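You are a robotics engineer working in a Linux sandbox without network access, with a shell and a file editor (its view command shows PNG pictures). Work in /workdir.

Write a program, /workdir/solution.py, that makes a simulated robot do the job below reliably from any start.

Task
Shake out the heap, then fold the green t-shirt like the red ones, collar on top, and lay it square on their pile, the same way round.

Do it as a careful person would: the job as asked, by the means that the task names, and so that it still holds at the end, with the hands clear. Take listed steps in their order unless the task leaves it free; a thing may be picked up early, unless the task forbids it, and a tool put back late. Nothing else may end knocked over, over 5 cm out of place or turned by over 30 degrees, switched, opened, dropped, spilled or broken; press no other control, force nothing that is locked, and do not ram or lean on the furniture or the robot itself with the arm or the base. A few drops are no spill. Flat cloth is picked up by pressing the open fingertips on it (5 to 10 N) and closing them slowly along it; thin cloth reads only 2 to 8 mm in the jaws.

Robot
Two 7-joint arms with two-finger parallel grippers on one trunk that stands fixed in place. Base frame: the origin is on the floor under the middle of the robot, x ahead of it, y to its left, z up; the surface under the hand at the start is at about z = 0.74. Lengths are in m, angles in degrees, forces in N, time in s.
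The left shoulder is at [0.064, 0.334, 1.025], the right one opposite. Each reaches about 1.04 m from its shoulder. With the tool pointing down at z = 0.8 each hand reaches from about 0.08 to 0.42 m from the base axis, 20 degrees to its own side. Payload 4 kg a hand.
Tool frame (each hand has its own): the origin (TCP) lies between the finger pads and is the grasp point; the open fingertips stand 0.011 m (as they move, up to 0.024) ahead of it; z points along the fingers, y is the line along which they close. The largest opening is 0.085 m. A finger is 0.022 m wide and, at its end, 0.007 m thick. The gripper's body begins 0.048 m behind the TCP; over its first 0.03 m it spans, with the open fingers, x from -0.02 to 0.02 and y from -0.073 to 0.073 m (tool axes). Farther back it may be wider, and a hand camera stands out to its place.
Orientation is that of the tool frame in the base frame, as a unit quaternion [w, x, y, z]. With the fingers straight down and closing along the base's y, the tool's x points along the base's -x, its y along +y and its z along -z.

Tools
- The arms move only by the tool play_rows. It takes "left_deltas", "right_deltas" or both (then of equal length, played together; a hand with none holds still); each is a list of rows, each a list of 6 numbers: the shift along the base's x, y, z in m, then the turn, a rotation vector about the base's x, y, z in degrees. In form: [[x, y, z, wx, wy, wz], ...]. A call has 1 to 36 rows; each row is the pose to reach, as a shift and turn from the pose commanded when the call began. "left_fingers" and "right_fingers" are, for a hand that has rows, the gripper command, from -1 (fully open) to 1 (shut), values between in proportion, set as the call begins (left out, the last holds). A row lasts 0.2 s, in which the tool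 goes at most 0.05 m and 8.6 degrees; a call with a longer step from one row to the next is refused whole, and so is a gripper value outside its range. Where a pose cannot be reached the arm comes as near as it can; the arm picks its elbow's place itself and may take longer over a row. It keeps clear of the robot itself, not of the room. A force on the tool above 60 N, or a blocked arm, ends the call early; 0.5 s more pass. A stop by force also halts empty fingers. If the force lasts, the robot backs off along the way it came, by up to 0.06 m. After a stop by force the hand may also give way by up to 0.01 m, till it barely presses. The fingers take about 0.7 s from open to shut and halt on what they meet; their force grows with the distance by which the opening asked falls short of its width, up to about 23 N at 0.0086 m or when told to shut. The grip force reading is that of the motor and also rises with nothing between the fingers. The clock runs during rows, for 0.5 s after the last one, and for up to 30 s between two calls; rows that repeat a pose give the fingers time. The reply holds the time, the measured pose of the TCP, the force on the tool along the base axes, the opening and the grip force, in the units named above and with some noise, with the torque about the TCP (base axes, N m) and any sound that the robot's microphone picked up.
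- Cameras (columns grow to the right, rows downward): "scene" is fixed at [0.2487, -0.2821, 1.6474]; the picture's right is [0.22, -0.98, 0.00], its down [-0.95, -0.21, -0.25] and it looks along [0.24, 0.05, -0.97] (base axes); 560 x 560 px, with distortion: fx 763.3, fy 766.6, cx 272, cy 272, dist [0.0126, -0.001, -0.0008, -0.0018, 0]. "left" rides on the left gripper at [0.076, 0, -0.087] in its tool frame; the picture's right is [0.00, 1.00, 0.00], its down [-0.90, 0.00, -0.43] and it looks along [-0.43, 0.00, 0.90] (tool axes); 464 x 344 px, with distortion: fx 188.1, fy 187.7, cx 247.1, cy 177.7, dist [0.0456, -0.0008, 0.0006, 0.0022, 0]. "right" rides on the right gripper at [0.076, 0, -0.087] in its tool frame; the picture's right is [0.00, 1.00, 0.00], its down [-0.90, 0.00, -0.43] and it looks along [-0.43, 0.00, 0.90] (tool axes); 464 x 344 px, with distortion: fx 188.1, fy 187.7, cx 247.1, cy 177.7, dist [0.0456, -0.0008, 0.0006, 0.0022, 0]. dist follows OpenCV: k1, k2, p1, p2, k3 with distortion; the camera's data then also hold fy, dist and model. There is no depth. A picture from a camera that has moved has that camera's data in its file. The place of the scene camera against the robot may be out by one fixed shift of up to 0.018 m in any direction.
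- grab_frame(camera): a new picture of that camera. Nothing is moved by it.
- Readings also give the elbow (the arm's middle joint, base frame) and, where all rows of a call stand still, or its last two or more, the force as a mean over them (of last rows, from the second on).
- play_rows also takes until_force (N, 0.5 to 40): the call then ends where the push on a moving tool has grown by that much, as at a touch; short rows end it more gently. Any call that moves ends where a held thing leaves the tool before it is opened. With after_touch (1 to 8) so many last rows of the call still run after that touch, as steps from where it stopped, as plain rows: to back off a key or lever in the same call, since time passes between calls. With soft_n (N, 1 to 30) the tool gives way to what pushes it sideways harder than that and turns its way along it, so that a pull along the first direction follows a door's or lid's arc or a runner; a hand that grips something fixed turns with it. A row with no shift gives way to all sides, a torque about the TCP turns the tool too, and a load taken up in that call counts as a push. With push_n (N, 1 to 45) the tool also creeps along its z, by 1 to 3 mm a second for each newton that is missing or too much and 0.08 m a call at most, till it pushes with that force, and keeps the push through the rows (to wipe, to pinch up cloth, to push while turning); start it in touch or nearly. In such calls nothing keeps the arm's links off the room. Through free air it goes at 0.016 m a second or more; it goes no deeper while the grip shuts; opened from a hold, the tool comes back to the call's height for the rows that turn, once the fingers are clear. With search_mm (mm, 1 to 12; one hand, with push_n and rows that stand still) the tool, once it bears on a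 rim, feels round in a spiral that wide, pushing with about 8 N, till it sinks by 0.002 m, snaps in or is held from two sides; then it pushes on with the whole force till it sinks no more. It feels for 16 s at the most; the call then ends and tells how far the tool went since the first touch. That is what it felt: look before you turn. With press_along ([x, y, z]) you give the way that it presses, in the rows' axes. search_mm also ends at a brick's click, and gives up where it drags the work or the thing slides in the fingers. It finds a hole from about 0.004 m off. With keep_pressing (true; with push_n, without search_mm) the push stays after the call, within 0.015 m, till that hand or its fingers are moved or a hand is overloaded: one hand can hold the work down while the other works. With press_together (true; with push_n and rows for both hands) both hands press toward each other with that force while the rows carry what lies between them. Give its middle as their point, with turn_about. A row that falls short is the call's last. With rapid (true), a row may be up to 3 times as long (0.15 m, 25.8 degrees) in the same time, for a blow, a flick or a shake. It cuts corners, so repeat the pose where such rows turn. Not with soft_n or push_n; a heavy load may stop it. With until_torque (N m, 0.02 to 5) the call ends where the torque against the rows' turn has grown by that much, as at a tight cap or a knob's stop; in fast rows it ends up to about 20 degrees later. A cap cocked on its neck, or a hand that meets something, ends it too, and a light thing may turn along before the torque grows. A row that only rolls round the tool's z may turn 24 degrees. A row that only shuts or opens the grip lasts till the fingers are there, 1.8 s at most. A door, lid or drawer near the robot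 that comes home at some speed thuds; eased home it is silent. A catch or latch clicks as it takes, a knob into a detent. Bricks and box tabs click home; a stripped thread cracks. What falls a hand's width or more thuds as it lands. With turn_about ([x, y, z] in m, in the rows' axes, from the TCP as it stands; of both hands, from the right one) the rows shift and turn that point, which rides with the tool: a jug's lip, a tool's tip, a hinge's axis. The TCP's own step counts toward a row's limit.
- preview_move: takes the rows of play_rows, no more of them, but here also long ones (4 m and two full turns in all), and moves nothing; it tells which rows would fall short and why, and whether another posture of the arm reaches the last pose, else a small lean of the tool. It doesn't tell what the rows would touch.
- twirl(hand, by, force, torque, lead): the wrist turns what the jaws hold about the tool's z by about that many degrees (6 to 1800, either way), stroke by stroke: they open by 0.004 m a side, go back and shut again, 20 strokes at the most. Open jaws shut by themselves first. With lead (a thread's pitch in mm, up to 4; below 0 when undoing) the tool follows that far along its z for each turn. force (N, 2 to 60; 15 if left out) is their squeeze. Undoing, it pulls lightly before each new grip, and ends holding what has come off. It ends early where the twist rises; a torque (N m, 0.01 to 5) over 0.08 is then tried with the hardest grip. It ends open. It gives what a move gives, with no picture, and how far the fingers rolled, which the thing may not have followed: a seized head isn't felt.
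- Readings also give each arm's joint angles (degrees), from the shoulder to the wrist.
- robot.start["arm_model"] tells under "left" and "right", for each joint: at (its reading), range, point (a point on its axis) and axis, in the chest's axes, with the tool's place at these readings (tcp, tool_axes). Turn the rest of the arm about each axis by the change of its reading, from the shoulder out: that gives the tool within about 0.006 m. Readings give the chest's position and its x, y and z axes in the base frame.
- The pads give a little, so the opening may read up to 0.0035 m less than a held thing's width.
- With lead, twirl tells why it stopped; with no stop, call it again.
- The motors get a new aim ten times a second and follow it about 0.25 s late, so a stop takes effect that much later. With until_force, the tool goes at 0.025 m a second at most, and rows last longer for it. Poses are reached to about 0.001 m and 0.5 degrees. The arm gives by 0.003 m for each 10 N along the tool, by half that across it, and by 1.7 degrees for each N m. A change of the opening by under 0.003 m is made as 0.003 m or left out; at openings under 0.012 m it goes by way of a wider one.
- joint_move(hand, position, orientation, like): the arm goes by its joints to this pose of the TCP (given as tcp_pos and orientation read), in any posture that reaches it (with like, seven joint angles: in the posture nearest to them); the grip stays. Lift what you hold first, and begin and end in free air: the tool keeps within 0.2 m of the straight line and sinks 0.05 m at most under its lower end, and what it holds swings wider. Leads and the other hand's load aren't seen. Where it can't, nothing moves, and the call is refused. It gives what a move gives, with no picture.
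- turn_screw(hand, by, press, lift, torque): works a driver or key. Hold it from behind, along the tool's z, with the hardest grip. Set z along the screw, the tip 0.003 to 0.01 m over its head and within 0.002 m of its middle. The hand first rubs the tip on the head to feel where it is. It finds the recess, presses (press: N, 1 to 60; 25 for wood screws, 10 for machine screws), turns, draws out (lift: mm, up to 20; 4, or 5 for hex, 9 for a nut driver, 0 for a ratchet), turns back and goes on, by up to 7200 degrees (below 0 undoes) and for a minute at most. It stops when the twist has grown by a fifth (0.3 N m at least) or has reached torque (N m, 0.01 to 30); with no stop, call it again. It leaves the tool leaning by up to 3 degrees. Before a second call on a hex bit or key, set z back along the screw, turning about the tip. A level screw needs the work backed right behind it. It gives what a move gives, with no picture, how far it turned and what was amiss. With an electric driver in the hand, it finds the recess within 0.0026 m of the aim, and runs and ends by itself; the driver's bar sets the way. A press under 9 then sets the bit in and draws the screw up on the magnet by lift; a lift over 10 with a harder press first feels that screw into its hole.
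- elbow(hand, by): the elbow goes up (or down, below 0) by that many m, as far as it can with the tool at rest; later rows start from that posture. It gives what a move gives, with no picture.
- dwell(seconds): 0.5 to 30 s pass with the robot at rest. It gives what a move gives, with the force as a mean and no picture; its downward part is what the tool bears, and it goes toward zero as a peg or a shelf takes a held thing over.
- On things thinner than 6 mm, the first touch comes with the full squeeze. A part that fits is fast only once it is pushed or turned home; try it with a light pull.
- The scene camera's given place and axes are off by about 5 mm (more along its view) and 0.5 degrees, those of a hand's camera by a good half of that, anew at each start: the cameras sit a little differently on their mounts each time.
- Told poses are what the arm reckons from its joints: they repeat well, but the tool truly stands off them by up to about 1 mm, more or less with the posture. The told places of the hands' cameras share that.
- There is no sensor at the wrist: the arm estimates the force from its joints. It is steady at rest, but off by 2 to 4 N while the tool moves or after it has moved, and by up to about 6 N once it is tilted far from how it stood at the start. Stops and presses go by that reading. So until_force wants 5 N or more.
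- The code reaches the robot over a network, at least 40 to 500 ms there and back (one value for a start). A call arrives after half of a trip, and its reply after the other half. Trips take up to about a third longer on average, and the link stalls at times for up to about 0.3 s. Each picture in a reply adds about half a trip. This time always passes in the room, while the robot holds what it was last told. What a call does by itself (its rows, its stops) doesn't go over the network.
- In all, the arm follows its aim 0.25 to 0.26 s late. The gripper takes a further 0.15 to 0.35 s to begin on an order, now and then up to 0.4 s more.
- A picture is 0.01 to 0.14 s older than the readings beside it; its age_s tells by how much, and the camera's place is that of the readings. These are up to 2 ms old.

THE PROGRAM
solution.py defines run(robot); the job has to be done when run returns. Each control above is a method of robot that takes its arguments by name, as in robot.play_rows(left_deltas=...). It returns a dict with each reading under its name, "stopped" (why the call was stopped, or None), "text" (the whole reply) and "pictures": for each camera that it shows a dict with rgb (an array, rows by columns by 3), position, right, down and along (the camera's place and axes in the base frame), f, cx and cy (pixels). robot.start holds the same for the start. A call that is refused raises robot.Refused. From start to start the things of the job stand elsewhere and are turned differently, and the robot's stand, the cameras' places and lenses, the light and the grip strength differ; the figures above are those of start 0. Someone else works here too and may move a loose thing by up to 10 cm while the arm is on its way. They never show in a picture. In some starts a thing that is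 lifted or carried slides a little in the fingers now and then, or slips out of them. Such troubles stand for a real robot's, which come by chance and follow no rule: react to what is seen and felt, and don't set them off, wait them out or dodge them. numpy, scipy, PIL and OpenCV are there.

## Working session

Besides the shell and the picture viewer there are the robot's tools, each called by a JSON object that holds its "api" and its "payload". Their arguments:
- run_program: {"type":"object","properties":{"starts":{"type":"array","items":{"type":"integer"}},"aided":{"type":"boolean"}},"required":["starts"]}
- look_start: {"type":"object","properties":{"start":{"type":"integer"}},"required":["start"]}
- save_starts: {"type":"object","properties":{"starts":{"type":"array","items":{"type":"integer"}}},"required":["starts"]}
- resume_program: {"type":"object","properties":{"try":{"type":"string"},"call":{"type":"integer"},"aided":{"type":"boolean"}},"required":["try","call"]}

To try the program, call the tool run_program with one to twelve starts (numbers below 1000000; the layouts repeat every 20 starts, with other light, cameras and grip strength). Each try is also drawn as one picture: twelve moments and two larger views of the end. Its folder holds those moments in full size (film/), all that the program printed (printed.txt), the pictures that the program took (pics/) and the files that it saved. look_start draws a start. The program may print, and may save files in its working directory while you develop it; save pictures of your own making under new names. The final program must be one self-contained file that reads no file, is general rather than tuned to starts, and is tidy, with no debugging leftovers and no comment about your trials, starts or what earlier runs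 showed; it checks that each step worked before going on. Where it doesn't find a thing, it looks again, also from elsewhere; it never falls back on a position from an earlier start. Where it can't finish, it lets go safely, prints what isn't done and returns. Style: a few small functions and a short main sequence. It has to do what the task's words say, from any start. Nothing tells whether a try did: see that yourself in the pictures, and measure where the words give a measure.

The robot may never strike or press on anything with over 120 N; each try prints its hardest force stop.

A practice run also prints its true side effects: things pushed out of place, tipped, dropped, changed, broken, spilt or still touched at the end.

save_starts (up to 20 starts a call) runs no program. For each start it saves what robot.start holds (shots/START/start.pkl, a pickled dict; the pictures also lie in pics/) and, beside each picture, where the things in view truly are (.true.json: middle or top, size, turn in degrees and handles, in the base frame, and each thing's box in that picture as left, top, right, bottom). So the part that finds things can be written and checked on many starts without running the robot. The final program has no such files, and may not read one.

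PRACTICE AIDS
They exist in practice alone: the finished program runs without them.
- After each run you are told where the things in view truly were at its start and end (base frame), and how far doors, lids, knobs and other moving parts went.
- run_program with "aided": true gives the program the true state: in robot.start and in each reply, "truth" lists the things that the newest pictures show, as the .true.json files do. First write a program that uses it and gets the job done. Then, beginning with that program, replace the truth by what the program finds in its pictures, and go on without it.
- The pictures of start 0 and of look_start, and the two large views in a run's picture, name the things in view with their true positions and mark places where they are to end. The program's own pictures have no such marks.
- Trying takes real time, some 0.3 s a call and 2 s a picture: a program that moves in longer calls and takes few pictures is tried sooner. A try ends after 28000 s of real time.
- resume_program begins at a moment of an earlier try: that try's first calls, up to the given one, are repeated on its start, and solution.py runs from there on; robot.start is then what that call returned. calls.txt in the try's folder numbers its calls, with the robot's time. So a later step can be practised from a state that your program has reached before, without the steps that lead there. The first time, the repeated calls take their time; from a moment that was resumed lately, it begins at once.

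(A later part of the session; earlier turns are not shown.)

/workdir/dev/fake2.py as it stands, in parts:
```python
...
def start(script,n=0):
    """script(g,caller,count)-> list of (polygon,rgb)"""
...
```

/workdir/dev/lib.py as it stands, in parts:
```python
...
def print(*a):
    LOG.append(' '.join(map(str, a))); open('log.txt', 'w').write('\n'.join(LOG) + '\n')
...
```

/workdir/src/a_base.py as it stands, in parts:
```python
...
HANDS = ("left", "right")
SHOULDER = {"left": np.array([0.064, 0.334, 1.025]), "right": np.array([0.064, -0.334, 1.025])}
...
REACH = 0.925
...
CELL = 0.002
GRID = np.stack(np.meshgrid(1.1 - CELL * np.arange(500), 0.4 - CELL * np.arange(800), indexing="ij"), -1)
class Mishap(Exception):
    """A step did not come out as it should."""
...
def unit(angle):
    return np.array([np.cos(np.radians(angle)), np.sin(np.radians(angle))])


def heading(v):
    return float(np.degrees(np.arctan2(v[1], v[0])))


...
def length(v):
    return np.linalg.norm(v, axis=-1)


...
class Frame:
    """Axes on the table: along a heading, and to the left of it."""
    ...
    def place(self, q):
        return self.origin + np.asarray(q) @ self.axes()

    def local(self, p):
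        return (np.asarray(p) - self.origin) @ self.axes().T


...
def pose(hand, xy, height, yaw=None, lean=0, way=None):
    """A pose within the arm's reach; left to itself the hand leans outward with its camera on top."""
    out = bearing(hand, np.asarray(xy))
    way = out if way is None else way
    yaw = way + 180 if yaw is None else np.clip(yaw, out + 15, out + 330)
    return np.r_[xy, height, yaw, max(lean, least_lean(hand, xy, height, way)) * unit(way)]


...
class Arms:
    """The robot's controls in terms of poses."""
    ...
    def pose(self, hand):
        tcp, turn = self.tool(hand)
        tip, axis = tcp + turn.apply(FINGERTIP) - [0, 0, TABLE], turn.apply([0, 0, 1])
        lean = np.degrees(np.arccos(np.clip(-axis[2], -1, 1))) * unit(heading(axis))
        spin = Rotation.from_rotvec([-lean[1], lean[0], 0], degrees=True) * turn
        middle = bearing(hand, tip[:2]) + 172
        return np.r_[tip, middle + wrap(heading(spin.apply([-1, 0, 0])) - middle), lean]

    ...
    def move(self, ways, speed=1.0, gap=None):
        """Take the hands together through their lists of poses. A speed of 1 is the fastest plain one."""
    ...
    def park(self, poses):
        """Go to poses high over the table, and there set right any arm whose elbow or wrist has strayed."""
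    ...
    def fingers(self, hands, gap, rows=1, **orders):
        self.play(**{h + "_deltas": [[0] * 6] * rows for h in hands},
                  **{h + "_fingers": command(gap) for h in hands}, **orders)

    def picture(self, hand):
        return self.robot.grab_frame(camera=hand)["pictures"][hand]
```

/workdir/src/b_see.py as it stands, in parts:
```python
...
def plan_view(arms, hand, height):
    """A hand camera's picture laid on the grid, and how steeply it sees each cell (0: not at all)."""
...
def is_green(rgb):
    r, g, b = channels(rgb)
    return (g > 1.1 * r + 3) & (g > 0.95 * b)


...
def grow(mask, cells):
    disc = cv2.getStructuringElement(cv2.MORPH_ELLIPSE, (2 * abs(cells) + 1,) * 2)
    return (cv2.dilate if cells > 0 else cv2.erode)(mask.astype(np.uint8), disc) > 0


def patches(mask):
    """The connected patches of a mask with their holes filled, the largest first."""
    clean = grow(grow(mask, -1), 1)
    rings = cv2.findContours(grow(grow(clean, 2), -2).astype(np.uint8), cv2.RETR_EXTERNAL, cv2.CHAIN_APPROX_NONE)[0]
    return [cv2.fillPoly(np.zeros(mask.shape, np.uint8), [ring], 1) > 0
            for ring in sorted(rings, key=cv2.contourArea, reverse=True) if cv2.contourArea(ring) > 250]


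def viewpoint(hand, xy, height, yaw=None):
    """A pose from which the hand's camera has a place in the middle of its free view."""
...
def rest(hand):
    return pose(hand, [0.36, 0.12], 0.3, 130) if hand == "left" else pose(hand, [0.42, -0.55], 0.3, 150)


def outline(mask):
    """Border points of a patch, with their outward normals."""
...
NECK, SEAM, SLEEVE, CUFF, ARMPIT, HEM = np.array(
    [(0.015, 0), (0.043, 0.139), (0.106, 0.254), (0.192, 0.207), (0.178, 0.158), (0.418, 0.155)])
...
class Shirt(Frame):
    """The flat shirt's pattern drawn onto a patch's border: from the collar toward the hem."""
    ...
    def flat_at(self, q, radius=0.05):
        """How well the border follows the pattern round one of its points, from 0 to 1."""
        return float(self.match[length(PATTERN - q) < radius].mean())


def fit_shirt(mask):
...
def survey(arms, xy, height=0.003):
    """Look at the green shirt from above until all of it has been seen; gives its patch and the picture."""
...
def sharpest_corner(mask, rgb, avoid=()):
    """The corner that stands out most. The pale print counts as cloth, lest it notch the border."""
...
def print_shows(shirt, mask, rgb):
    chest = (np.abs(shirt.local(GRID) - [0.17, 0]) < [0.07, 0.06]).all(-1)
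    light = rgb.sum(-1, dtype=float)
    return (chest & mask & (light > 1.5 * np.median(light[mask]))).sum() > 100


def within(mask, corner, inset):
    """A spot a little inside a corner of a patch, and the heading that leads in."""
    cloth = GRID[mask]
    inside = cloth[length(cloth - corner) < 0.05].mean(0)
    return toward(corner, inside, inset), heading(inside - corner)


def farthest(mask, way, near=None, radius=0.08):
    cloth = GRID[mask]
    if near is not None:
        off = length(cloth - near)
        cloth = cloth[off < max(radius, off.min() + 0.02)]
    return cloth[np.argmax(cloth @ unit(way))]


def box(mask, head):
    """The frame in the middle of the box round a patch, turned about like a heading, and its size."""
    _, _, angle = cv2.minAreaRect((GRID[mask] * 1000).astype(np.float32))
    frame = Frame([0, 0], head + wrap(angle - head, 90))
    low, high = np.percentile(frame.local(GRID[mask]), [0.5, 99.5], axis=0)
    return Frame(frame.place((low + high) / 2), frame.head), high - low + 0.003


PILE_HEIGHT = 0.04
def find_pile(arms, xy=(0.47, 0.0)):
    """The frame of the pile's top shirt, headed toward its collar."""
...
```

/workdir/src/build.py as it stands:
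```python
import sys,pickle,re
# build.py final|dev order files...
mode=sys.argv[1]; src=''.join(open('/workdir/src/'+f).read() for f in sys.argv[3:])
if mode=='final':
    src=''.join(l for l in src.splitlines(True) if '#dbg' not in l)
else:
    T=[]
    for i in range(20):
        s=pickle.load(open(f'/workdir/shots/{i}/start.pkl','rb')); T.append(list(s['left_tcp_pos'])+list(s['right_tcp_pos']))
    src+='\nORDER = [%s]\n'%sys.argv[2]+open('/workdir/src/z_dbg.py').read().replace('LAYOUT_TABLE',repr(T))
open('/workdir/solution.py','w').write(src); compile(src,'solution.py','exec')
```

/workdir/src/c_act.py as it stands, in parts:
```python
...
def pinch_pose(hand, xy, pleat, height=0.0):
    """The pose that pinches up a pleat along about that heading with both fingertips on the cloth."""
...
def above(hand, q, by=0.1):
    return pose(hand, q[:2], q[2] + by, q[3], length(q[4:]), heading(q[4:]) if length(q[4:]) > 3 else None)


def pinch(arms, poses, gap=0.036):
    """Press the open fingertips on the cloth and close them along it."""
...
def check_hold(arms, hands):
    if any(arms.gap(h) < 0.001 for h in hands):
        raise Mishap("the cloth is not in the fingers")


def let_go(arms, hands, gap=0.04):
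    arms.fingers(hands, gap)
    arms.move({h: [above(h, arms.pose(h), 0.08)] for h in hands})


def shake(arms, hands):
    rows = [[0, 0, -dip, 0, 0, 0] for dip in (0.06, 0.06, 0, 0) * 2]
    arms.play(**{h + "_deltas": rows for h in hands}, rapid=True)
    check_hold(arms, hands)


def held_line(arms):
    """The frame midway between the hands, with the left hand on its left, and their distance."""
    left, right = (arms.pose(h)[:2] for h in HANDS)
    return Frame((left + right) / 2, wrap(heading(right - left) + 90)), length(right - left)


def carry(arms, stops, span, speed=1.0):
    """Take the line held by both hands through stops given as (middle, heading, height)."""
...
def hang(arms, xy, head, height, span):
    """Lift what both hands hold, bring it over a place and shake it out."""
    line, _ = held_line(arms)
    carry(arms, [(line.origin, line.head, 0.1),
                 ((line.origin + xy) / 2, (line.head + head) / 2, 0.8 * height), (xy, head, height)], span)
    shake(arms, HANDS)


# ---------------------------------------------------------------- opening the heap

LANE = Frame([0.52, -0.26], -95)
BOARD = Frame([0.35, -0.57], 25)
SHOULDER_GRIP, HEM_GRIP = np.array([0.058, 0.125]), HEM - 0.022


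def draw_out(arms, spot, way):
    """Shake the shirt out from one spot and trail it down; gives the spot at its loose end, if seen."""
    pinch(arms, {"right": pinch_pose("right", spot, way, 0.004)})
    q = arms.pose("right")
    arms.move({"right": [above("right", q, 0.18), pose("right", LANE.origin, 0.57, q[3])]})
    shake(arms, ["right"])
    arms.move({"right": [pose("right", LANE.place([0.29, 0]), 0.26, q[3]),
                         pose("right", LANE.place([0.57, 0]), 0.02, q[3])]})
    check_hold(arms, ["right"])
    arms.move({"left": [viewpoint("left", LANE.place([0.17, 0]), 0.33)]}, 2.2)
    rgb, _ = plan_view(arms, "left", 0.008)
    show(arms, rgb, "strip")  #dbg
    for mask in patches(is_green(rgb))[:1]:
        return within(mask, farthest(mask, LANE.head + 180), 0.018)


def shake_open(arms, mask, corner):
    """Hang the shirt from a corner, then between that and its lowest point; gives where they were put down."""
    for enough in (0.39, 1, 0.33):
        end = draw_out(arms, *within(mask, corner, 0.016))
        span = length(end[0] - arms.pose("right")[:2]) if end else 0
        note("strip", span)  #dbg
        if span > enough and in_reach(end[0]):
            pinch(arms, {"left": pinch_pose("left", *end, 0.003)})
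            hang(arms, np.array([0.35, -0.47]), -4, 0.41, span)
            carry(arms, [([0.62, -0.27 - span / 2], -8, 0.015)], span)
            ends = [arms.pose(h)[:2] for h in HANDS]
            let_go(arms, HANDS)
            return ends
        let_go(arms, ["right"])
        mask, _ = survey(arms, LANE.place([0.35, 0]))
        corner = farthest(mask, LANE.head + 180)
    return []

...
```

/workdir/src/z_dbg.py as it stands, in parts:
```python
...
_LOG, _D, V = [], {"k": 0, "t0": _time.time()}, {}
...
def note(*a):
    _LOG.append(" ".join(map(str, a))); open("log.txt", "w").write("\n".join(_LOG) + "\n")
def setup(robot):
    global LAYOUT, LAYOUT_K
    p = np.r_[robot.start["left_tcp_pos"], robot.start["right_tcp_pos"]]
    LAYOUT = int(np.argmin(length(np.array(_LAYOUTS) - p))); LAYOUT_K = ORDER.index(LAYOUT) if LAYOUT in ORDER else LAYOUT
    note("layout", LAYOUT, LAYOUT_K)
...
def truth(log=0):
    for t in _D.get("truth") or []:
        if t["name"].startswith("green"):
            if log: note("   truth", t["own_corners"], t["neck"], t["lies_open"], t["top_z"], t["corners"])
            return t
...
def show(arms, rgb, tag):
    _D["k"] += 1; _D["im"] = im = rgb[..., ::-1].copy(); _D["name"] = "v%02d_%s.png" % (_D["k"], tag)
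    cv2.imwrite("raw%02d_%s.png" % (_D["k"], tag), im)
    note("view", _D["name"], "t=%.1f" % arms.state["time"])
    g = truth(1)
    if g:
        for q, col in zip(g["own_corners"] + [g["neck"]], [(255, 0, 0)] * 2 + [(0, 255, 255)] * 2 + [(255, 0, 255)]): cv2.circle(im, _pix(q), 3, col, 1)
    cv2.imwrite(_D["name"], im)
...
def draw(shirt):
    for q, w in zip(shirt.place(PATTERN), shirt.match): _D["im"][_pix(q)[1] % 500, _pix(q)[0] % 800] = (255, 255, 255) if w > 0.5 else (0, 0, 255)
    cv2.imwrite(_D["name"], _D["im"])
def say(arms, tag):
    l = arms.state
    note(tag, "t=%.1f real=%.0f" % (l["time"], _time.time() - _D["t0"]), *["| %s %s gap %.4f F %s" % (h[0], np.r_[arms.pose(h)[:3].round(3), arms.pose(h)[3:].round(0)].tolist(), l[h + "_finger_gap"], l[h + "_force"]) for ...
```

View /tmp/a.png

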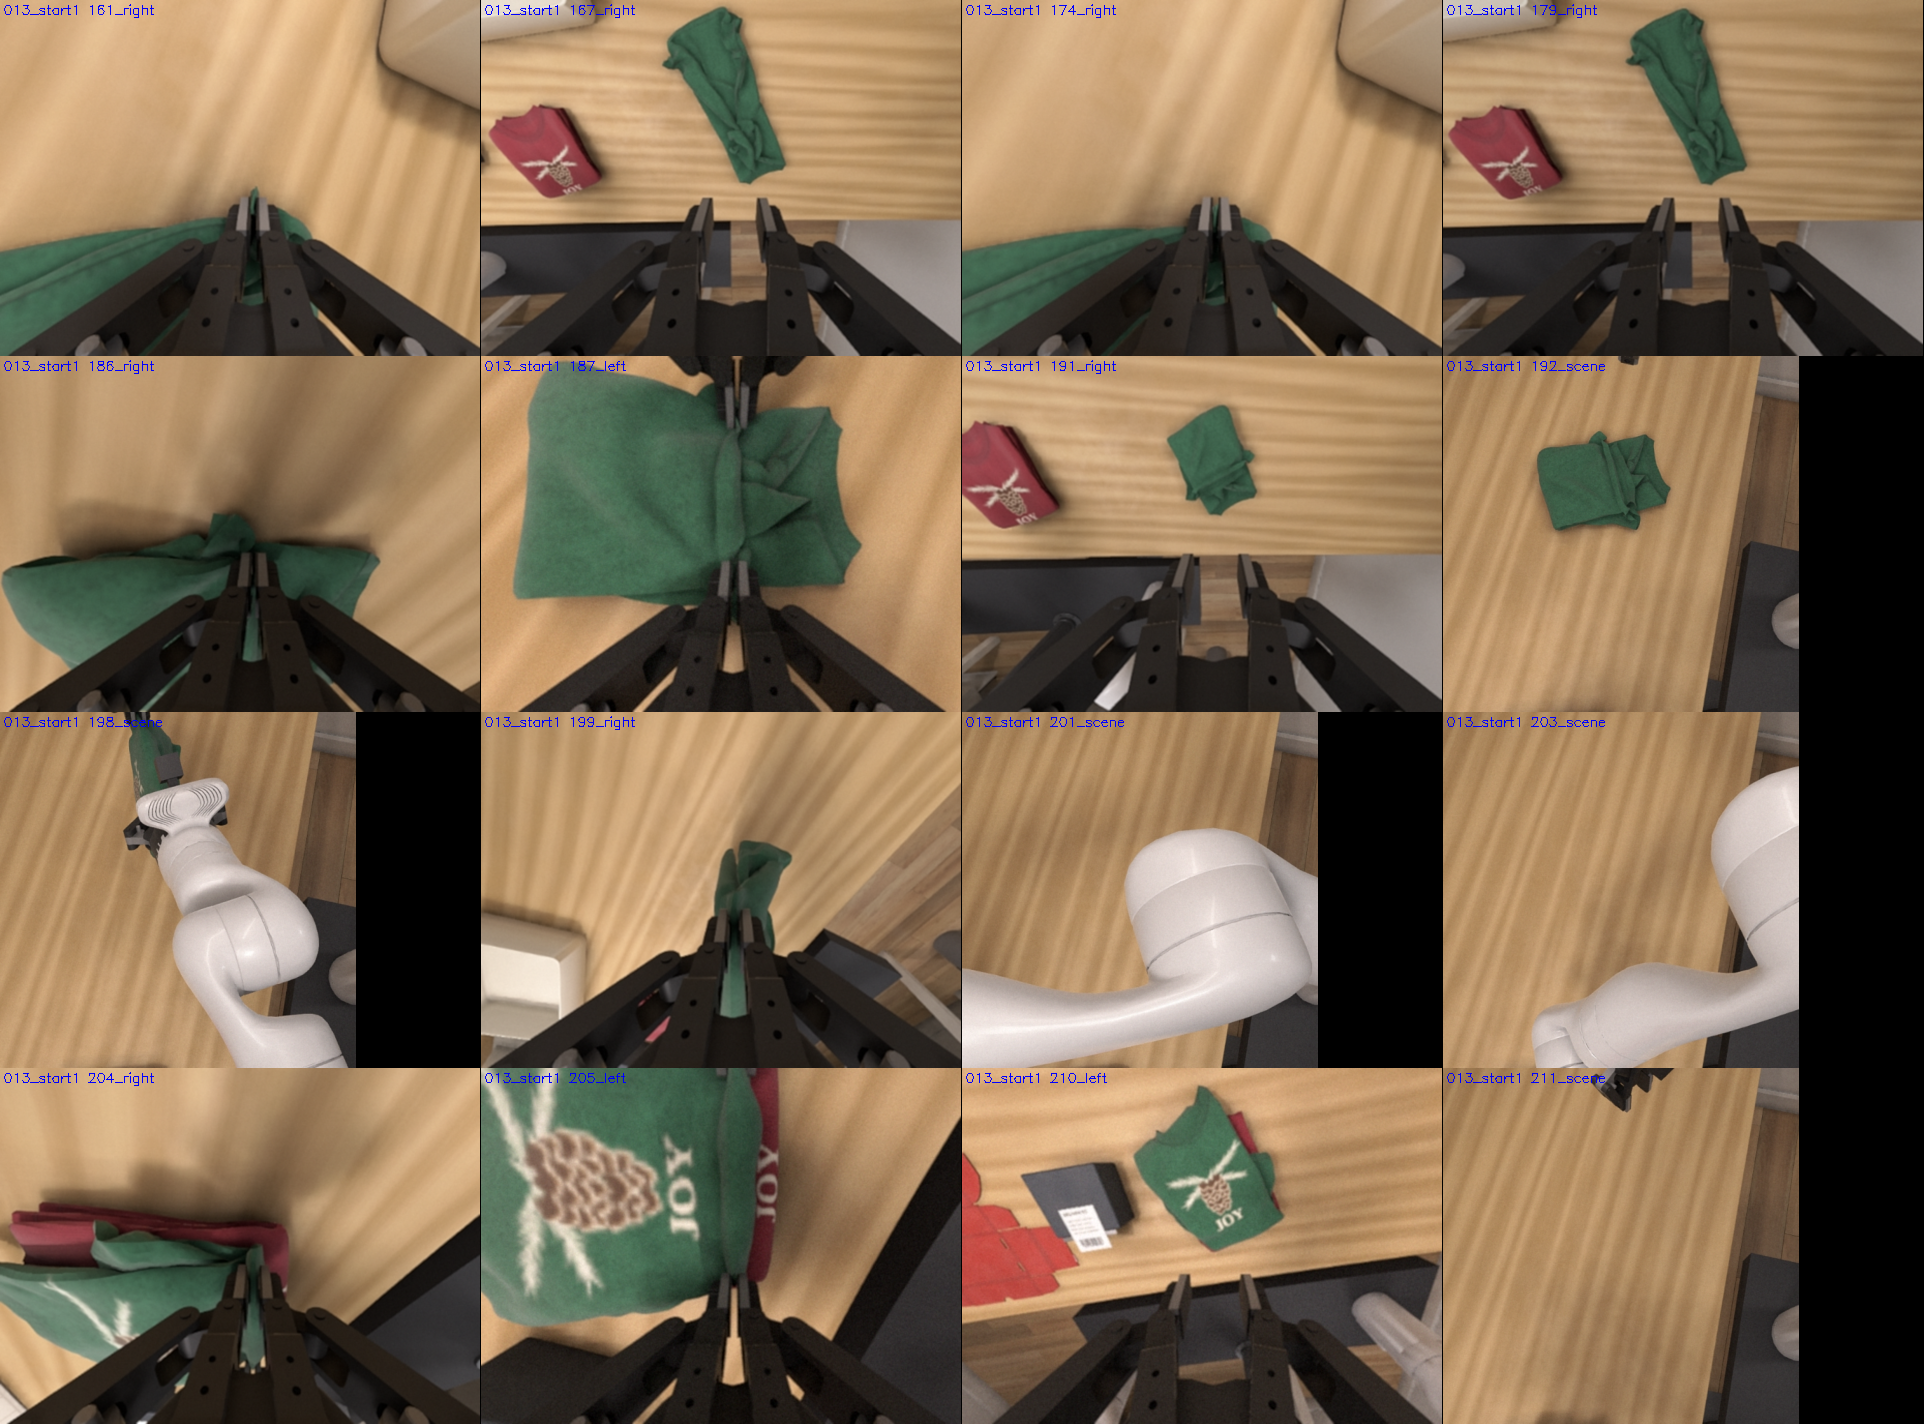

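```bash
cd /workdir/src; cp c_act.py old_c_act_013.py; cp d_exp.py old_d_exp_013.py; python - <<'E'
c=open('c_act.py').read()
i=c.index("# ---------------------------------------------------------------- opening the heap")
c=c[:i]+'''# ---------------------------------------------------------------- opening the heap

LANE = Frame([0.52, -0.26], -95)
BOARD = Frame([0.33, -0.44], 10)
HEM_GRIP = HEM - 0.02


def in_reach(xy):
    return length(xy - SHOULDER["left"][:2]) < REACH


def shake_wide(arms, grips):
    """Shake the shirt out between two grips and trail it down; gives where they were put down."""
    pinch(arms, {h: pinch_pose(h, *grip, 0.003) for h, grip in grips.items()})
    span = min(held_line(arms)[1], 0.47)
    y = -0.275 - span / 2
    hang(arms, np.array([0.45, y]), -4, 0.43, span)
    carry(arms, [([x, y], -4, height) for x, height in np.linspace([0.3, 0.33], [0.64, 0.015], 3)], span)
    ends = [arms.pose(h)[:2] for h in HANDS]
    let_go(arms, HANDS)
    return ends


def draw_out(arms, mask, corner):
    """Shake the shirt from one corner, trail it down, and go on with its loose end in the other hand."""
    pinch(arms, {"right": pinch_pose("right", *within(mask, corner, 0.016), 0.004)})
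    q = arms.pose("right")
    arms.move({"right": [above("right", q, 0.18), pose("right", LANE.origin, 0.57, q[3])]})
    shake(arms, ["right"])
    arms.move({"right": [pose("right", LANE.place([s, 0]), height, q[3])
                         for s, height in ((0.03, 0.5), (0.32, 0.25), (0.61, 0.02))]})
    check_hold(arms, ["right"])
    arms.move({"left": [viewpoint("left", LANE.place([0.17, 0]), 0.33)]}, 2.2)
    rgb, _ = plan_view(arms, "left", 0.008)
    show(arms, rgb, "strip")  #dbg
    for mask in patches(is_green(rgb))[:1]:
        grip = within(mask, farthest(mask, LANE.head + 180), 0.018)
        note("strip", length(grip[0] - arms.pose("right")[:2]))  #dbg
        if in_reach(grip[0]):
            return shake_wide(arms, {"left": grip})
    raise Mishap("the shirt's loose end is out of reach")


def wider_grips(mask, ends):
    """The corner that hung lowest between two grips, paired with the one farther from it; left hand first."""
    low = farthest(mask, heading(ends[0] - ends[1]) + 90)
    keep, other = sorted(ends, key=lambda p: -length(p - low))
    corners = [low, farthest(mask, heading(keep - low), keep, 0.06)]
    return [within(mask, p, 0.018) for p in (corners if keep is ends[1] else corners[::-1])]


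def hem_grips(shirt, mask):
    """Spots inside the hem's corners, the left hand's first."""
    cloth = GRID[grow(mask, -6)]
    spots = [cloth[np.argmin(length(cloth - shirt.place(HEM_GRIP * [1, side])))] for side in (1, -1)]
    return sorted(spots, key=lambda p: p @ unit(-80))


def spread(arms, shirt, spots):
    """Hang the shirt from its hem and trail it down along the board, the hem toward the robot."""
    pinch(arms, {h: pinch_pose(h, p, shirt.head + 90, 0.002) for h, p in zip(HANDS, spots)})
    span = held_line(arms)[1]
    hang(arms, BOARD.place([0.2, 0]), BOARD.head, 0.48, span)
    carry(arms, [(BOARD.place([s, 0]), BOARD.head, height)
                 for s, height in np.linspace([0.47, 0.41], [0.025, 0.008], 4)], span)
    say(arms, "laid")  #dbg
    let_go(arms, HANDS)


def lay_flat(arms):
    """Work the shirt open until it lies flat and face up on the board; gives its frame and patch."""
    ends, spreads = [], 0
    for _ in range(16):
        mask, rgb = survey(arms, BOARD.place([0.2, 0]))
        shirt = fit_shirt(mask)
        collar = shirt.flat_at(NECK, 0.09)
        hem = min(shirt.flat_at(HEM * [1, side], 0.14) for side in (1, -1)) * (shirt.match.mean() > 0.33)
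        face_up = print_shows(shirt, mask, rgb)
        draw(shirt); note("fit m%.2f o%.2f a%.3f top %.2f hem %.2f up %d spreads %d" % (shirt.match.mean(), shirt.outside, mask.sum() * CELL ** 2, collar, hem, face_up, spreads), shirt.origin, round(shirt.head))  #dbg
        if spreads and collar > 0.7 and hem > 0.6 and (face_up or V["any"]):
            return shirt, mask
        if arms.state["time"] > V["limit"]: raise SystemError("out of time")  #dbg
        try:
            if spreads and not face_up and not V["any"]:
                ends, spreads = draw_out(arms, mask, farthest(mask, BOARD.head + 60)), 0
            elif (hem > 0.45 or spreads) and spreads < 3 and in_reach(hem_grips(shirt, mask)[0]):
                spread(arms, shirt, hem_grips(shirt, mask))
                ends, spreads = [], spreads + 1
            elif ends and in_reach(wider_grips(mask, ends)[0][0]):
                ends = shake_wide(arms, dict(zip(HANDS, wider_grips(mask, ends))))
            else:
                ends, spreads = draw_out(arms, mask, sharpest_corner(mask, rgb)), 0
        except Mishap as mishap:
            note("MISHAP", mishap); say(arms, "mishap")  #dbg
            let_go(arms, HANDS)
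            ends, spreads = [], 0
    raise Mishap("the shirt would not lie flat")
'''
open('c_act.py','w').write(c)
E
cat > d_exp.py <<'E'


# ---------------------------------------------------------------- folding

WIDTH, LENGTH, SPACING = 0.186, 0.226, 0.13


def stroke(arms, inward, flap, end):
    """Lift what is held until the flap beyond it hangs, and lay it back so that the flap goes under."""
    height, ways = flap + 0.025, {}
    for hand, (xy, extra) in end.items():
        q = arms.pose(hand)
        lean = (length(q[4:]), heading(q[4:])) if length(q[4:]) > 3 else ()
        ways[hand] = [pose(hand, xy + inward * s, z, q[3], *lean)
                      for s, z in ((0.35 * height, 0.5 * height), (1.15 * height, height), (1.15 * height, height), (0, 0.008 + extra))]
    arms.move({h: w[:2] for h, w in ways.items()}); say(arms, "up"); arms.picture("scene"); arms.picture("right")
    arms.move({h: w[3:] for h, w in ways.items()}, 0.7); say(arms, "down")
    let_go(arms, list(end), 0.03)


def pair(frame, d, height):
    """Both hands side by side across a folded strip, leaning so as to keep clear of each other."""
    left, right = frame.place([d, SPACING / 2]), frame.place([d, -SPACING / 2])
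    poses = {"left": pose("left", left, height, frame.head + 90, 12, frame.head - 90),
             "right": pose("right", right, height, frame.head + 90)}
    if length(poses["left"][4:]) < 24:
        poses["right"][4:] += (24 - length(poses["left"][4:])) * unit(frame.head + 90)
    return poses


def carry_pair(arms, stops, speed=1.0):
    poses = [pair(*stop) for stop in stops]
    arms.move({h: [q[h] for q in poses] for h in HANDS}, speed)
    check_hold(arms, HANDS)


def run(robot):
    try: job(robot)
    except Mishap as e: note("MISHAP end", e)


def track(shirt, mask):
    p, n = outline(mask)
    return Shirt(shirt.origin, shirt.head, cKDTree(np.c_[p, 0.02 * n]), GRID[mask][::20])


def profile(shirt, mask):
    q = shirt.local(GRID[mask])
    for side in (1, -1):
        note("edge", side, np.array([(side * q[abs(q[:, 0] - d) < 0.01, 1]).max(initial=0) for d in np.arange(0.05, 0.41, 0.05)]))


def job(robot):
    arms = Arms(robot); setup(robot)
    V.update(mode=LAYOUT_K % 3, direct=(LAYOUT_K // 3) % 2, limit=200, any=1)
    note(V)
    pile = find_pile(arms); say(arms, "pile")
    try: shirt, mask = lay_flat(arms)
    except SystemError: return
    where = BOARD.place([0.2, 0])
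    W = WIDTH / 2
    for side in (1, -1):
        inward = unit(shirt.head - 90 * side)
        q = shirt.local(GRID[mask]) * [1, side]
        flap = q[:, 1].max() - W
        at = lambda d, a: shirt.place([d, side * a])
        if V["mode"] < 2:
            a = W - 0.012
            left = pose("left", at(0.397, a), 0.002, lean=40, way=shirt.head + 90)
            right = pinch_pose("right", at(0.045, a), shirt.head + 90) if V["mode"] == 0 else pinch_pose("right", at(0.06, W), shirt.head)
            pinch(arms, {"left": left, "right": right}, 0.032)
            stroke(arms, inward, flap, {"left": (at(0.397, a + 0.005), 0.007), "right": (at(0.045, a + 0.005) if V["mode"] == 0 else at(0.06, W - 0.008), 0)})
            mask, _ = survey(arms, where); shirt = track(shirt, mask); draw(shirt); profile(shirt, mask)
        else:
            for d, w in ((0.10, flap), (0.385, 0.07)):
                pinch(arms, {"right": pinch_pose("right", at(d, W), shirt.head)}, 0.032)
                stroke(arms, inward, w, {"right": (at(d, W - 0.008), 0)})
                mask, _ = survey(arms, where); shirt = track(shirt, mask); draw(shirt); profile(shirt, mask)
    strip, size = box(mask, BOARD.head); note("strip", strip.origin, strip.head, size)
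    arms.picture("scene")
    d = size[0] / 2 - LENGTH
    pinch(arms, pair(strip, d, 0.004), 0.036)
    L = LENGTH - 0.018
    carry_pair(arms, [(strip, d, 0.12), (strip, d, L + 0.09)])
    say(arms, "hung"); arms.picture("left"); arms.picture("right"); truth(1)
    goal, top = (pile, PILE_HEIGHT) if V["direct"] else (Frame([0.47, -0.42], 10), 0)
    carry_pair(arms, [(goal, 0.15, L + 0.09)]); arms.picture("scene")
    carry_pair(arms, [(goal, 0.15, top + L + 0.01), (goal, -0.1145 + 0.016, top + 0.016)], 0.7)
    say(arms, "laid"); arms.picture("right"); arms.picture("left")
    let_go(arms, HANDS, 0.035)
    if not V["direct"]:
        mask, _ = survey(arms, goal.origin, 0.01); arms.picture("scene")
        bundle, size = box(mask, goal.head); note("bundle", bundle.origin, bundle.head, size)
        d = size[0] / 2 - 0.06
        pinch(arms, pair(bundle, d, 0.01), 0.036)
        L = size[0] - 0.078
        carry_pair(arms, [(bundle, d - 0.05, 0.1), (bundle, -0.1, L + 0.09)])
        say(arms, "hung"); arms.picture("left"); arms.picture("right"); truth(1)
        carry_pair(arms, [(pile, -0.13, L + 0.09)])
        carry_pair(arms, [(pile, -0.13, PILE_HEIGHT + L + 0.005), (pile, 0.1145 - 0.06, PILE_HEIGHT + 0.016)], 0.7)
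        say(arms, "laid"); arms.picture("right"); arms.picture("left")
        arms.fingers(HANDS, 0, 3, push_n=4, press_along=[0, 0, -1])
        let_go(arms, HANDS, 0.045)
    arms.park({"left": viewpoint("left", pile.origin, 0.3, 170), "right": rest("right")})
    show(arms, plan_view(arms, "left", 0.05)[0], "end"); arms.picture("scene"); say(arms, "end")
E
cat > /tmp/t2.py <<'E'
import sys; sys.path.insert(0,'/workdir/dev')
from fake2 import *
G=(50,110,70); n=int(sys.argv[1]); up=len(sys.argv)>2
S={'k':'heap','f':0}
def rect(F,a,b,w): return F.place([(a,w),(b,w),(b,-w),(a,-w)])
def script(g,f,st):
    F=g['Frame']; B=g['BOARD']; B=F(B.place([.418,0]),B.head+180); P=g['PATTERN']; out=[(rect(F([.46,-.0],10),-.11,.1,.09),(170,50,70))]; k=S['k']
    if st[0]=='draw_out': return out+[(g['LANE'].place([(.15,0),(.3,.06),(.61,0),(.3,-.06)]),G)]
    if k=='heap': out+=[(rect(F([.5,-.4],0),-.1,.1,.1),G)]
    if k=='T': out+=[(np.array([(.67,-.26),(.63,-.73),(.45,-.6),(.35,-.36)] if not up else [(.67,-.26),(.63,-.73),(.35,-.62),(.45,-.4)]),G)]
    if k=='hem': T=F([.75,-.5],175); out+=[(T.place(P[P[:,0]>.1]),G)]
    if k=='flat':
        Q=P.copy(); n=S['f']*(2 if g['V'].get('mode',0)<2 else 1); Q[:,1]=Q[:,1].clip(-.19,.19)
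        for i,(side,top) in enumerate(((1,1),(1,0),(-1,1),(-1,0))):
            if n>i: w=(side*Q[:,1]>.093)&((Q[:,0]<.25) if top else True); Q[w,1]=side*.093
        out+=[(B.place(Q),G),(rect(B,.12,.2,.03),(230,230,220))]
    if k=='bundle': out+=[(rect(F([.47,-.42],10),-.11,.11,.093),G)]
    return out
g,f=start(script,n)
def hook(name,new):
    o=g[name]
    def w(*a,**k):
        r=o(*a,**k); S['k']=new() if callable(new) else new; return r
    g[name]=w
def fold(): S['f']+=1; return 'flat'
hook('shake_wide',lambda:'T' if S['k']=='heap' else 'hem'); hook('spread','flat'); hook('stroke',fold); hook('carry_pair','bundle')
om=f.play_rows
def pr(**k):
    r=om(**k)
    if f.q['right'][1]<3 or min(f.q['left'][5],f.q['right'][5])<8 or min(f.q['left'][3],f.q['right'][3])<40: print('odd',f.q['left'].round(0),f.q['right'].round(0),np.round(r['left_tcp_pos'],2),np.round(r['right_tcp_pos'],2))
    return r
f.play_rows=pr
g['run'](f); print('dry ok',f.s['time'])
E
cp /tmp/t2.py ../dev/t2.py; python build.py dev 0,1,2,3,4,5,6,7,8,9,10,11 a_base.py b_see.py c_act.py d_exp.py;cd /workdir; for k in 0 "1 up" 2 4 9; do python /tmp/t2.py $k 2>&1 | tail -14 | cut -c1-200; done; grep "^fit\|edge\|strip \|bundle\|MISH" /tmp/dry/log.txt
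```

```text
odd [  60.   68.  -20.   47. -167.  -23. -170.] [-12.  59.  -0.  46.   0.  75. -69.] [ 0.36 -0.5   0.85] [ 0.71 -0.46  0.85]
IK left 0.008 end 0.000 [0.36 0.12 1.06] [  10.   10.  -30.   94. -175.  -78. -171.] ['play', 'move', 'park', 'survey']
odd [  10.   10.  -30.   94. -175.  -78. -171.] [-21.  13. -16.  64.   4.  99.   6.] [0.36 0.12 1.06] [ 0.47 -0.4   1.2 ]
IK left 0.004 end 0.000 [ 0.33 -0.34  0.77] [  54.   57.  -16.   88. -164.    2. -175.] ['play', 'move', 'pinch', 'job']
odd [  54.   57.  -16.   88. -164.    2. -175.] [  3.  58.   1.  64.  -1.  58. -83.] [ 0.33 -0.34  0.77] [ 0.68 -0.29  0.77]
odd [  54.   57.  -16.   88. -164.    2. -175.] [  3.  58.   1.  64.  -1.  58. -83.] [ 0.33 -0.34  0.77] [ 0.68 -0.29  0.77]
odd [  54.   57.  -16.   88. -164.    2. -175.] [  3.  58.   1.  64.  -1.  58. -83.] [ 0.33 -0.34  0.77] [ 0.68 -0.29  0.77]
near arms 0.12 [ 0.36 -0.47  0.88] [ 0.71 -0.43  0.89] ['play', 'move', 'stroke', 'w']
odd [  60.   63.  -20.   49. -166.  -31. -172.] [ -9.  56.   0.  47.  -0.  78. -71.] [ 0.36 -0.47  0.88] [ 0.71 -0.43  0.89]
odd [  54.   57.  -16.   89. -167.    3. -172.] [  4.  58.   0.  64.  -0.  58. -83.] [ 0.33 -0.34  0.77] [ 0.68 -0.29  0.77]
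odd [  54.   56.  -16.   89. -167.    3. -172.] [  4.  58.   0.  64.  -0.  58. -83.] [ 0.33 -0.34  0.77] [ 0.68 -0.29  0.77]
odd [  52.   49.  -19.   88. -167.   -7. -172.] [  4.  52.   0.  60.  -0.  67. -83.] [ 0.33 -0.34  0.85] [ 0.68 -0.29  0.85]
odd [   9.   10.  -31.   94. -175.  -78. -171.] [-20.  12. -14.  64.   3.  99.   7.] [0.36 0.12 1.06] [ 0.47 -0.4   1.2 ]
dry ok 124.15000000000006
odd [  60.   68.  -20.   47. -167.  -23. -170.] [-12.  57.  -1.  51.   1.  72.  21.] [ 0.36 -0.5   0.85] [ 0.7  -0.46  0.85]
IK left 0.008 end 0.000 [0.36 0.12 1.06] [  10.   10.  -30.   94. -175.  -78. -171.] ['play', 'move', 'park', 'survey']
odd [  10.   10.  -30.   94. -175.  -78. -171.] [-10.  12.  -0.  64.  -0.  99.  10.] [0.36 0.12 1.06] [ 0.47 -0.4   1.2 ]
IK left 0.004 end 0.000 [ 0.33 -0.34  0.77] [  54.   57.  -16.   88. -164.    2. -175.] ['play', 'move', 'pinch', 'job']
odd [  54.   57.  -16.   88. -164.    2. -175.] [ 4. 56. -1. 69.  1. 55.  6.] [ 0.33 -0.34  0.77] [ 0.67 -0.29  0.77]
odd [  54.   57.  -16.   88. -164.    2. -175.] [ 4. 56. -1. 69.  1. 55.  6.] [ 0.33 -0.34  0.77] [ 0.67 -0.29  0.77]
odd [  54.   57.  -16.   88. -164.    2. -175.] [ 4. 56. -1. 69.  1. 55.  6.] [ 0.33 -0.34  0.77] [ 0.67 -0.29  0.77]
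near arms 0.13 [ 0.36 -0.47  0.88] [ 0.69 -0.43  0.89] ['play', 'move', 'stroke', 'w']
odd [  60.   63.  -20.   49. -166.  -31. -172.] [-10.  53.  -1.  52.   1.  75.  19.] [ 0.36 -0.47  0.88] [ 0.69 -0.43  0.89]
odd [  54.   57.  -16.   89. -167.    3. -172.] [ 3. 56. -0. 68.  0. 55.  7.] [ 0.33 -0.34  0.77] [ 0.67 -0.29  0.77]
odd [  54.   56.  -16.   89. -167.    3. -172.] [ 3. 56. -0. 68.  0. 55.  7.] [ 0.33 -0.34  0.77] [ 0.67 -0.29  0.77]
odd [  52.   49.  -19.   88. -167.   -7. -172.] [ 3. 50. -0. 65.  0. 65.  7.] [ 0.33 -0.34  0.85] [ 0.67 -0.29  0.85]
odd [   9.   10.  -31.   94. -175.  -78. -171.] [-8. 12.  3. 64. -1. 99. 10.] [0.36 0.12 1.06] [ 0.47 -0.4   1.2 ]
dry ok 140.65000000000006
dry ok 131.25
odd [  60.   68.  -20.   47. -167.  -23. -170.] [-12.  57.  -2.  51.   2.  72.  21.] [ 0.36 -0.5   0.85] [ 0.7  -0.46  0.85]
IK left 0.008 end 0.000 [0.36 0.12 1.06] [  10.   10.  -30.   94. -175.  -78. -171.] ['play', 'move', 'park', 'survey']
odd [  10.   10.  -30.   94. -175.  -78. -171.] [-10.  12.  -1.  64.   0.  99.  10.] [0.36 0.12 1.06] [ 0.47 -0.4   1.2 ]
IK left 0.004 end 0.000 [ 0.33 -0.34  0.77] [  54.   57.  -16.   88. -164.    2. -175.] ['play', 'move', 'pinch', 'job']
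odd [  54.   57.  -16.   88. -164.    2. -175.] [ 4. 56. -1. 69.  1. 55.  6.] [ 0.33 -0.34  0.77] [ 0.67 -0.29  0.77]
odd [  54.   57.  -16.   88. -164.    2. -175.] [ 4. 56. -1. 69.  1. 55.  6.] [ 0.33 -0.34  0.77] [ 0.67 -0.29  0.77]
odd [  54.   57.  -16.   88. -164.    2. -175.] [ 4. 56. -1. 69.  1. 55.  6.] [ 0.33 -0.34  0.77] [ 0.67 -0.29  0.77]
near arms 0.13 [ 0.36 -0.47  0.88] [ 0.69 -0.43  0.89] ['play', 'move', 'stroke', 'w']
odd [  60.   63.  -20.   49. -166.  -31. -172.] [-10.  53.  -1.  52.   1.  75.  19.] [ 0.36 -0.47  0.88] [ 0.69 -0.43  0.89]
odd [  54.   57.  -16.   89. -167.    3. -172.] [ 3. 56. -0. 68.  0. 55.  7.] [ 0.33 -0.34  0.77] [ 0.67 -0.29  0.77]
odd [  54.   56.  -16.   89. -167.    3. -172.] [ 3. 56. -0. 68.  0. 55.  7.] [ 0.33 -0.34  0.77] [ 0.67 -0.29  0.77]
odd [  52.   49.  -19.   88. -167.   -7. -172.] [ 3. 50. -0. 65.  0. 65.  7.] [ 0.33 -0.34  0.85] [ 0.67 -0.29  0.85]
odd [   9.   10.  -31.   94. -175.  -78. -171.] [-8. 12.  3. 64. -1. 99. 10.] [0.36 0.12 1.06] [ 0.47 -0.4   1.2 ]
dry ok 108.90000000000005
odd [  60.   68.  -20.   47. -167.  -23. -170.] [-12.  59.  -0.  46.   0.  75. -69.] [ 0.36 -0.5   0.85] [ 0.71 -0.46  0.85]
IK left 0.008 end 0.000 [0.36 0.12 1.06] [  10.   10.  -30.   94. -175.  -78. -171.] ['play', 'move', 'park', 'survey']
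odd [  10.   10.  -30.   94. -175.  -78. -171.] [-21.  13. -16.  64.   4.  99.   6.] [0.36 0.12 1.06] [ 0.47 -0.4   1.2 ]
IK left 0.004 end 0.000 [ 0.33 -0.34  0.77] [  54.   57.  -16.   88. -164.    2. -175.] ['play', 'move', 'pinch', 'job']
odd [  54.   57.  -16.   88. -164.    2. -175.] [  3.  58.   1.  64.  -1.  58. -83.] [ 0.33 -0.34  0.77] [ 0.68 -0.29  0.77]
odd [  54.   57.  -16.   88. -164.    2. -175.] [  3.  58.   1.  64.  -1.  58. -83.] [ 0.33 -0.34  0.77] [ 0.68 -0.29  0.77]
odd [  54.   57.  -16.   88. -164.    2. -175.] [  3.  58.   1.  64.  -1.  58. -83.] [ 0.33 -0.34  0.77] [ 0.68 -0.29  0.77]
near arms 0.12 [ 0.36 -0.47  0.88] [ 0.71 -0.43  0.89] ['play', 'move', 'stroke', 'w']
odd [  60.   63.  -20.   49. -166.  -31. -172.] [ -9.  56.   0.  47.  -0.  78. -71.] [ 0.36 -0.47  0.88] [ 0.71 -0.43  0.89]
odd [  54.   57.  -16.   89. -167.    3. -172.] [  4.  58.   0.  64.  -0.  58. -83.] [ 0.33 -0.34  0.77] [ 0.68 -0.29  0.77]
odd [  54.   56.  -16.   89. -167.    3. -172.] [  4.  58.   0.  64.  -0.  58. -83.] [ 0.33 -0.34  0.77] [ 0.68 -0.29  0.77]
odd [  52.   49.  -19.   88. -167.   -7. -172.] [  4.  52.   0.  60.  -0.  67. -83.] [ 0.33 -0.34  0.85] [ 0.68 -0.29  0.85]
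odd [   9.   10.  -31.   94. -175.  -78. -171.] [-20.  12. -14.  64.   3.  99.   7.] [0.36 0.12 1.06] [ 0.47 -0.4   1.2 ]
dry ok 108.90000000000005
fit m0.25 o0.00 a0.041 top 0.00 hem 0.00 up 0 spreads 0 [ 0.817 -0.343] 180
strip 0.4393592655304032
fit m0.35 o0.02 a0.090 top 0.08 hem 0.68 up 0 spreads 0 [ 0.641 -0.706] 109
fit m0.79 o0.01 a0.133 top 0.97 hem 0.99 up 1 spreads 1 [ 0.742 -0.367] 190
edge 1 [0.095 0.095 0.095 0.095 0.095 0.094 0.095 0.094]
edge -1 [0.167 0.19  0.19  0.158 0.156 0.158 0.156 0.155]
edge 1 [0.094 0.094 0.094 0.094 0.094 0.093 0.094 0.094]
edge -1 [0.094 0.094 0.095 0.094 0.095 0.093 0.094 0.095]
strip [ 0.531 -0.405] 10.049348831176758 [0.409 0.189]
```

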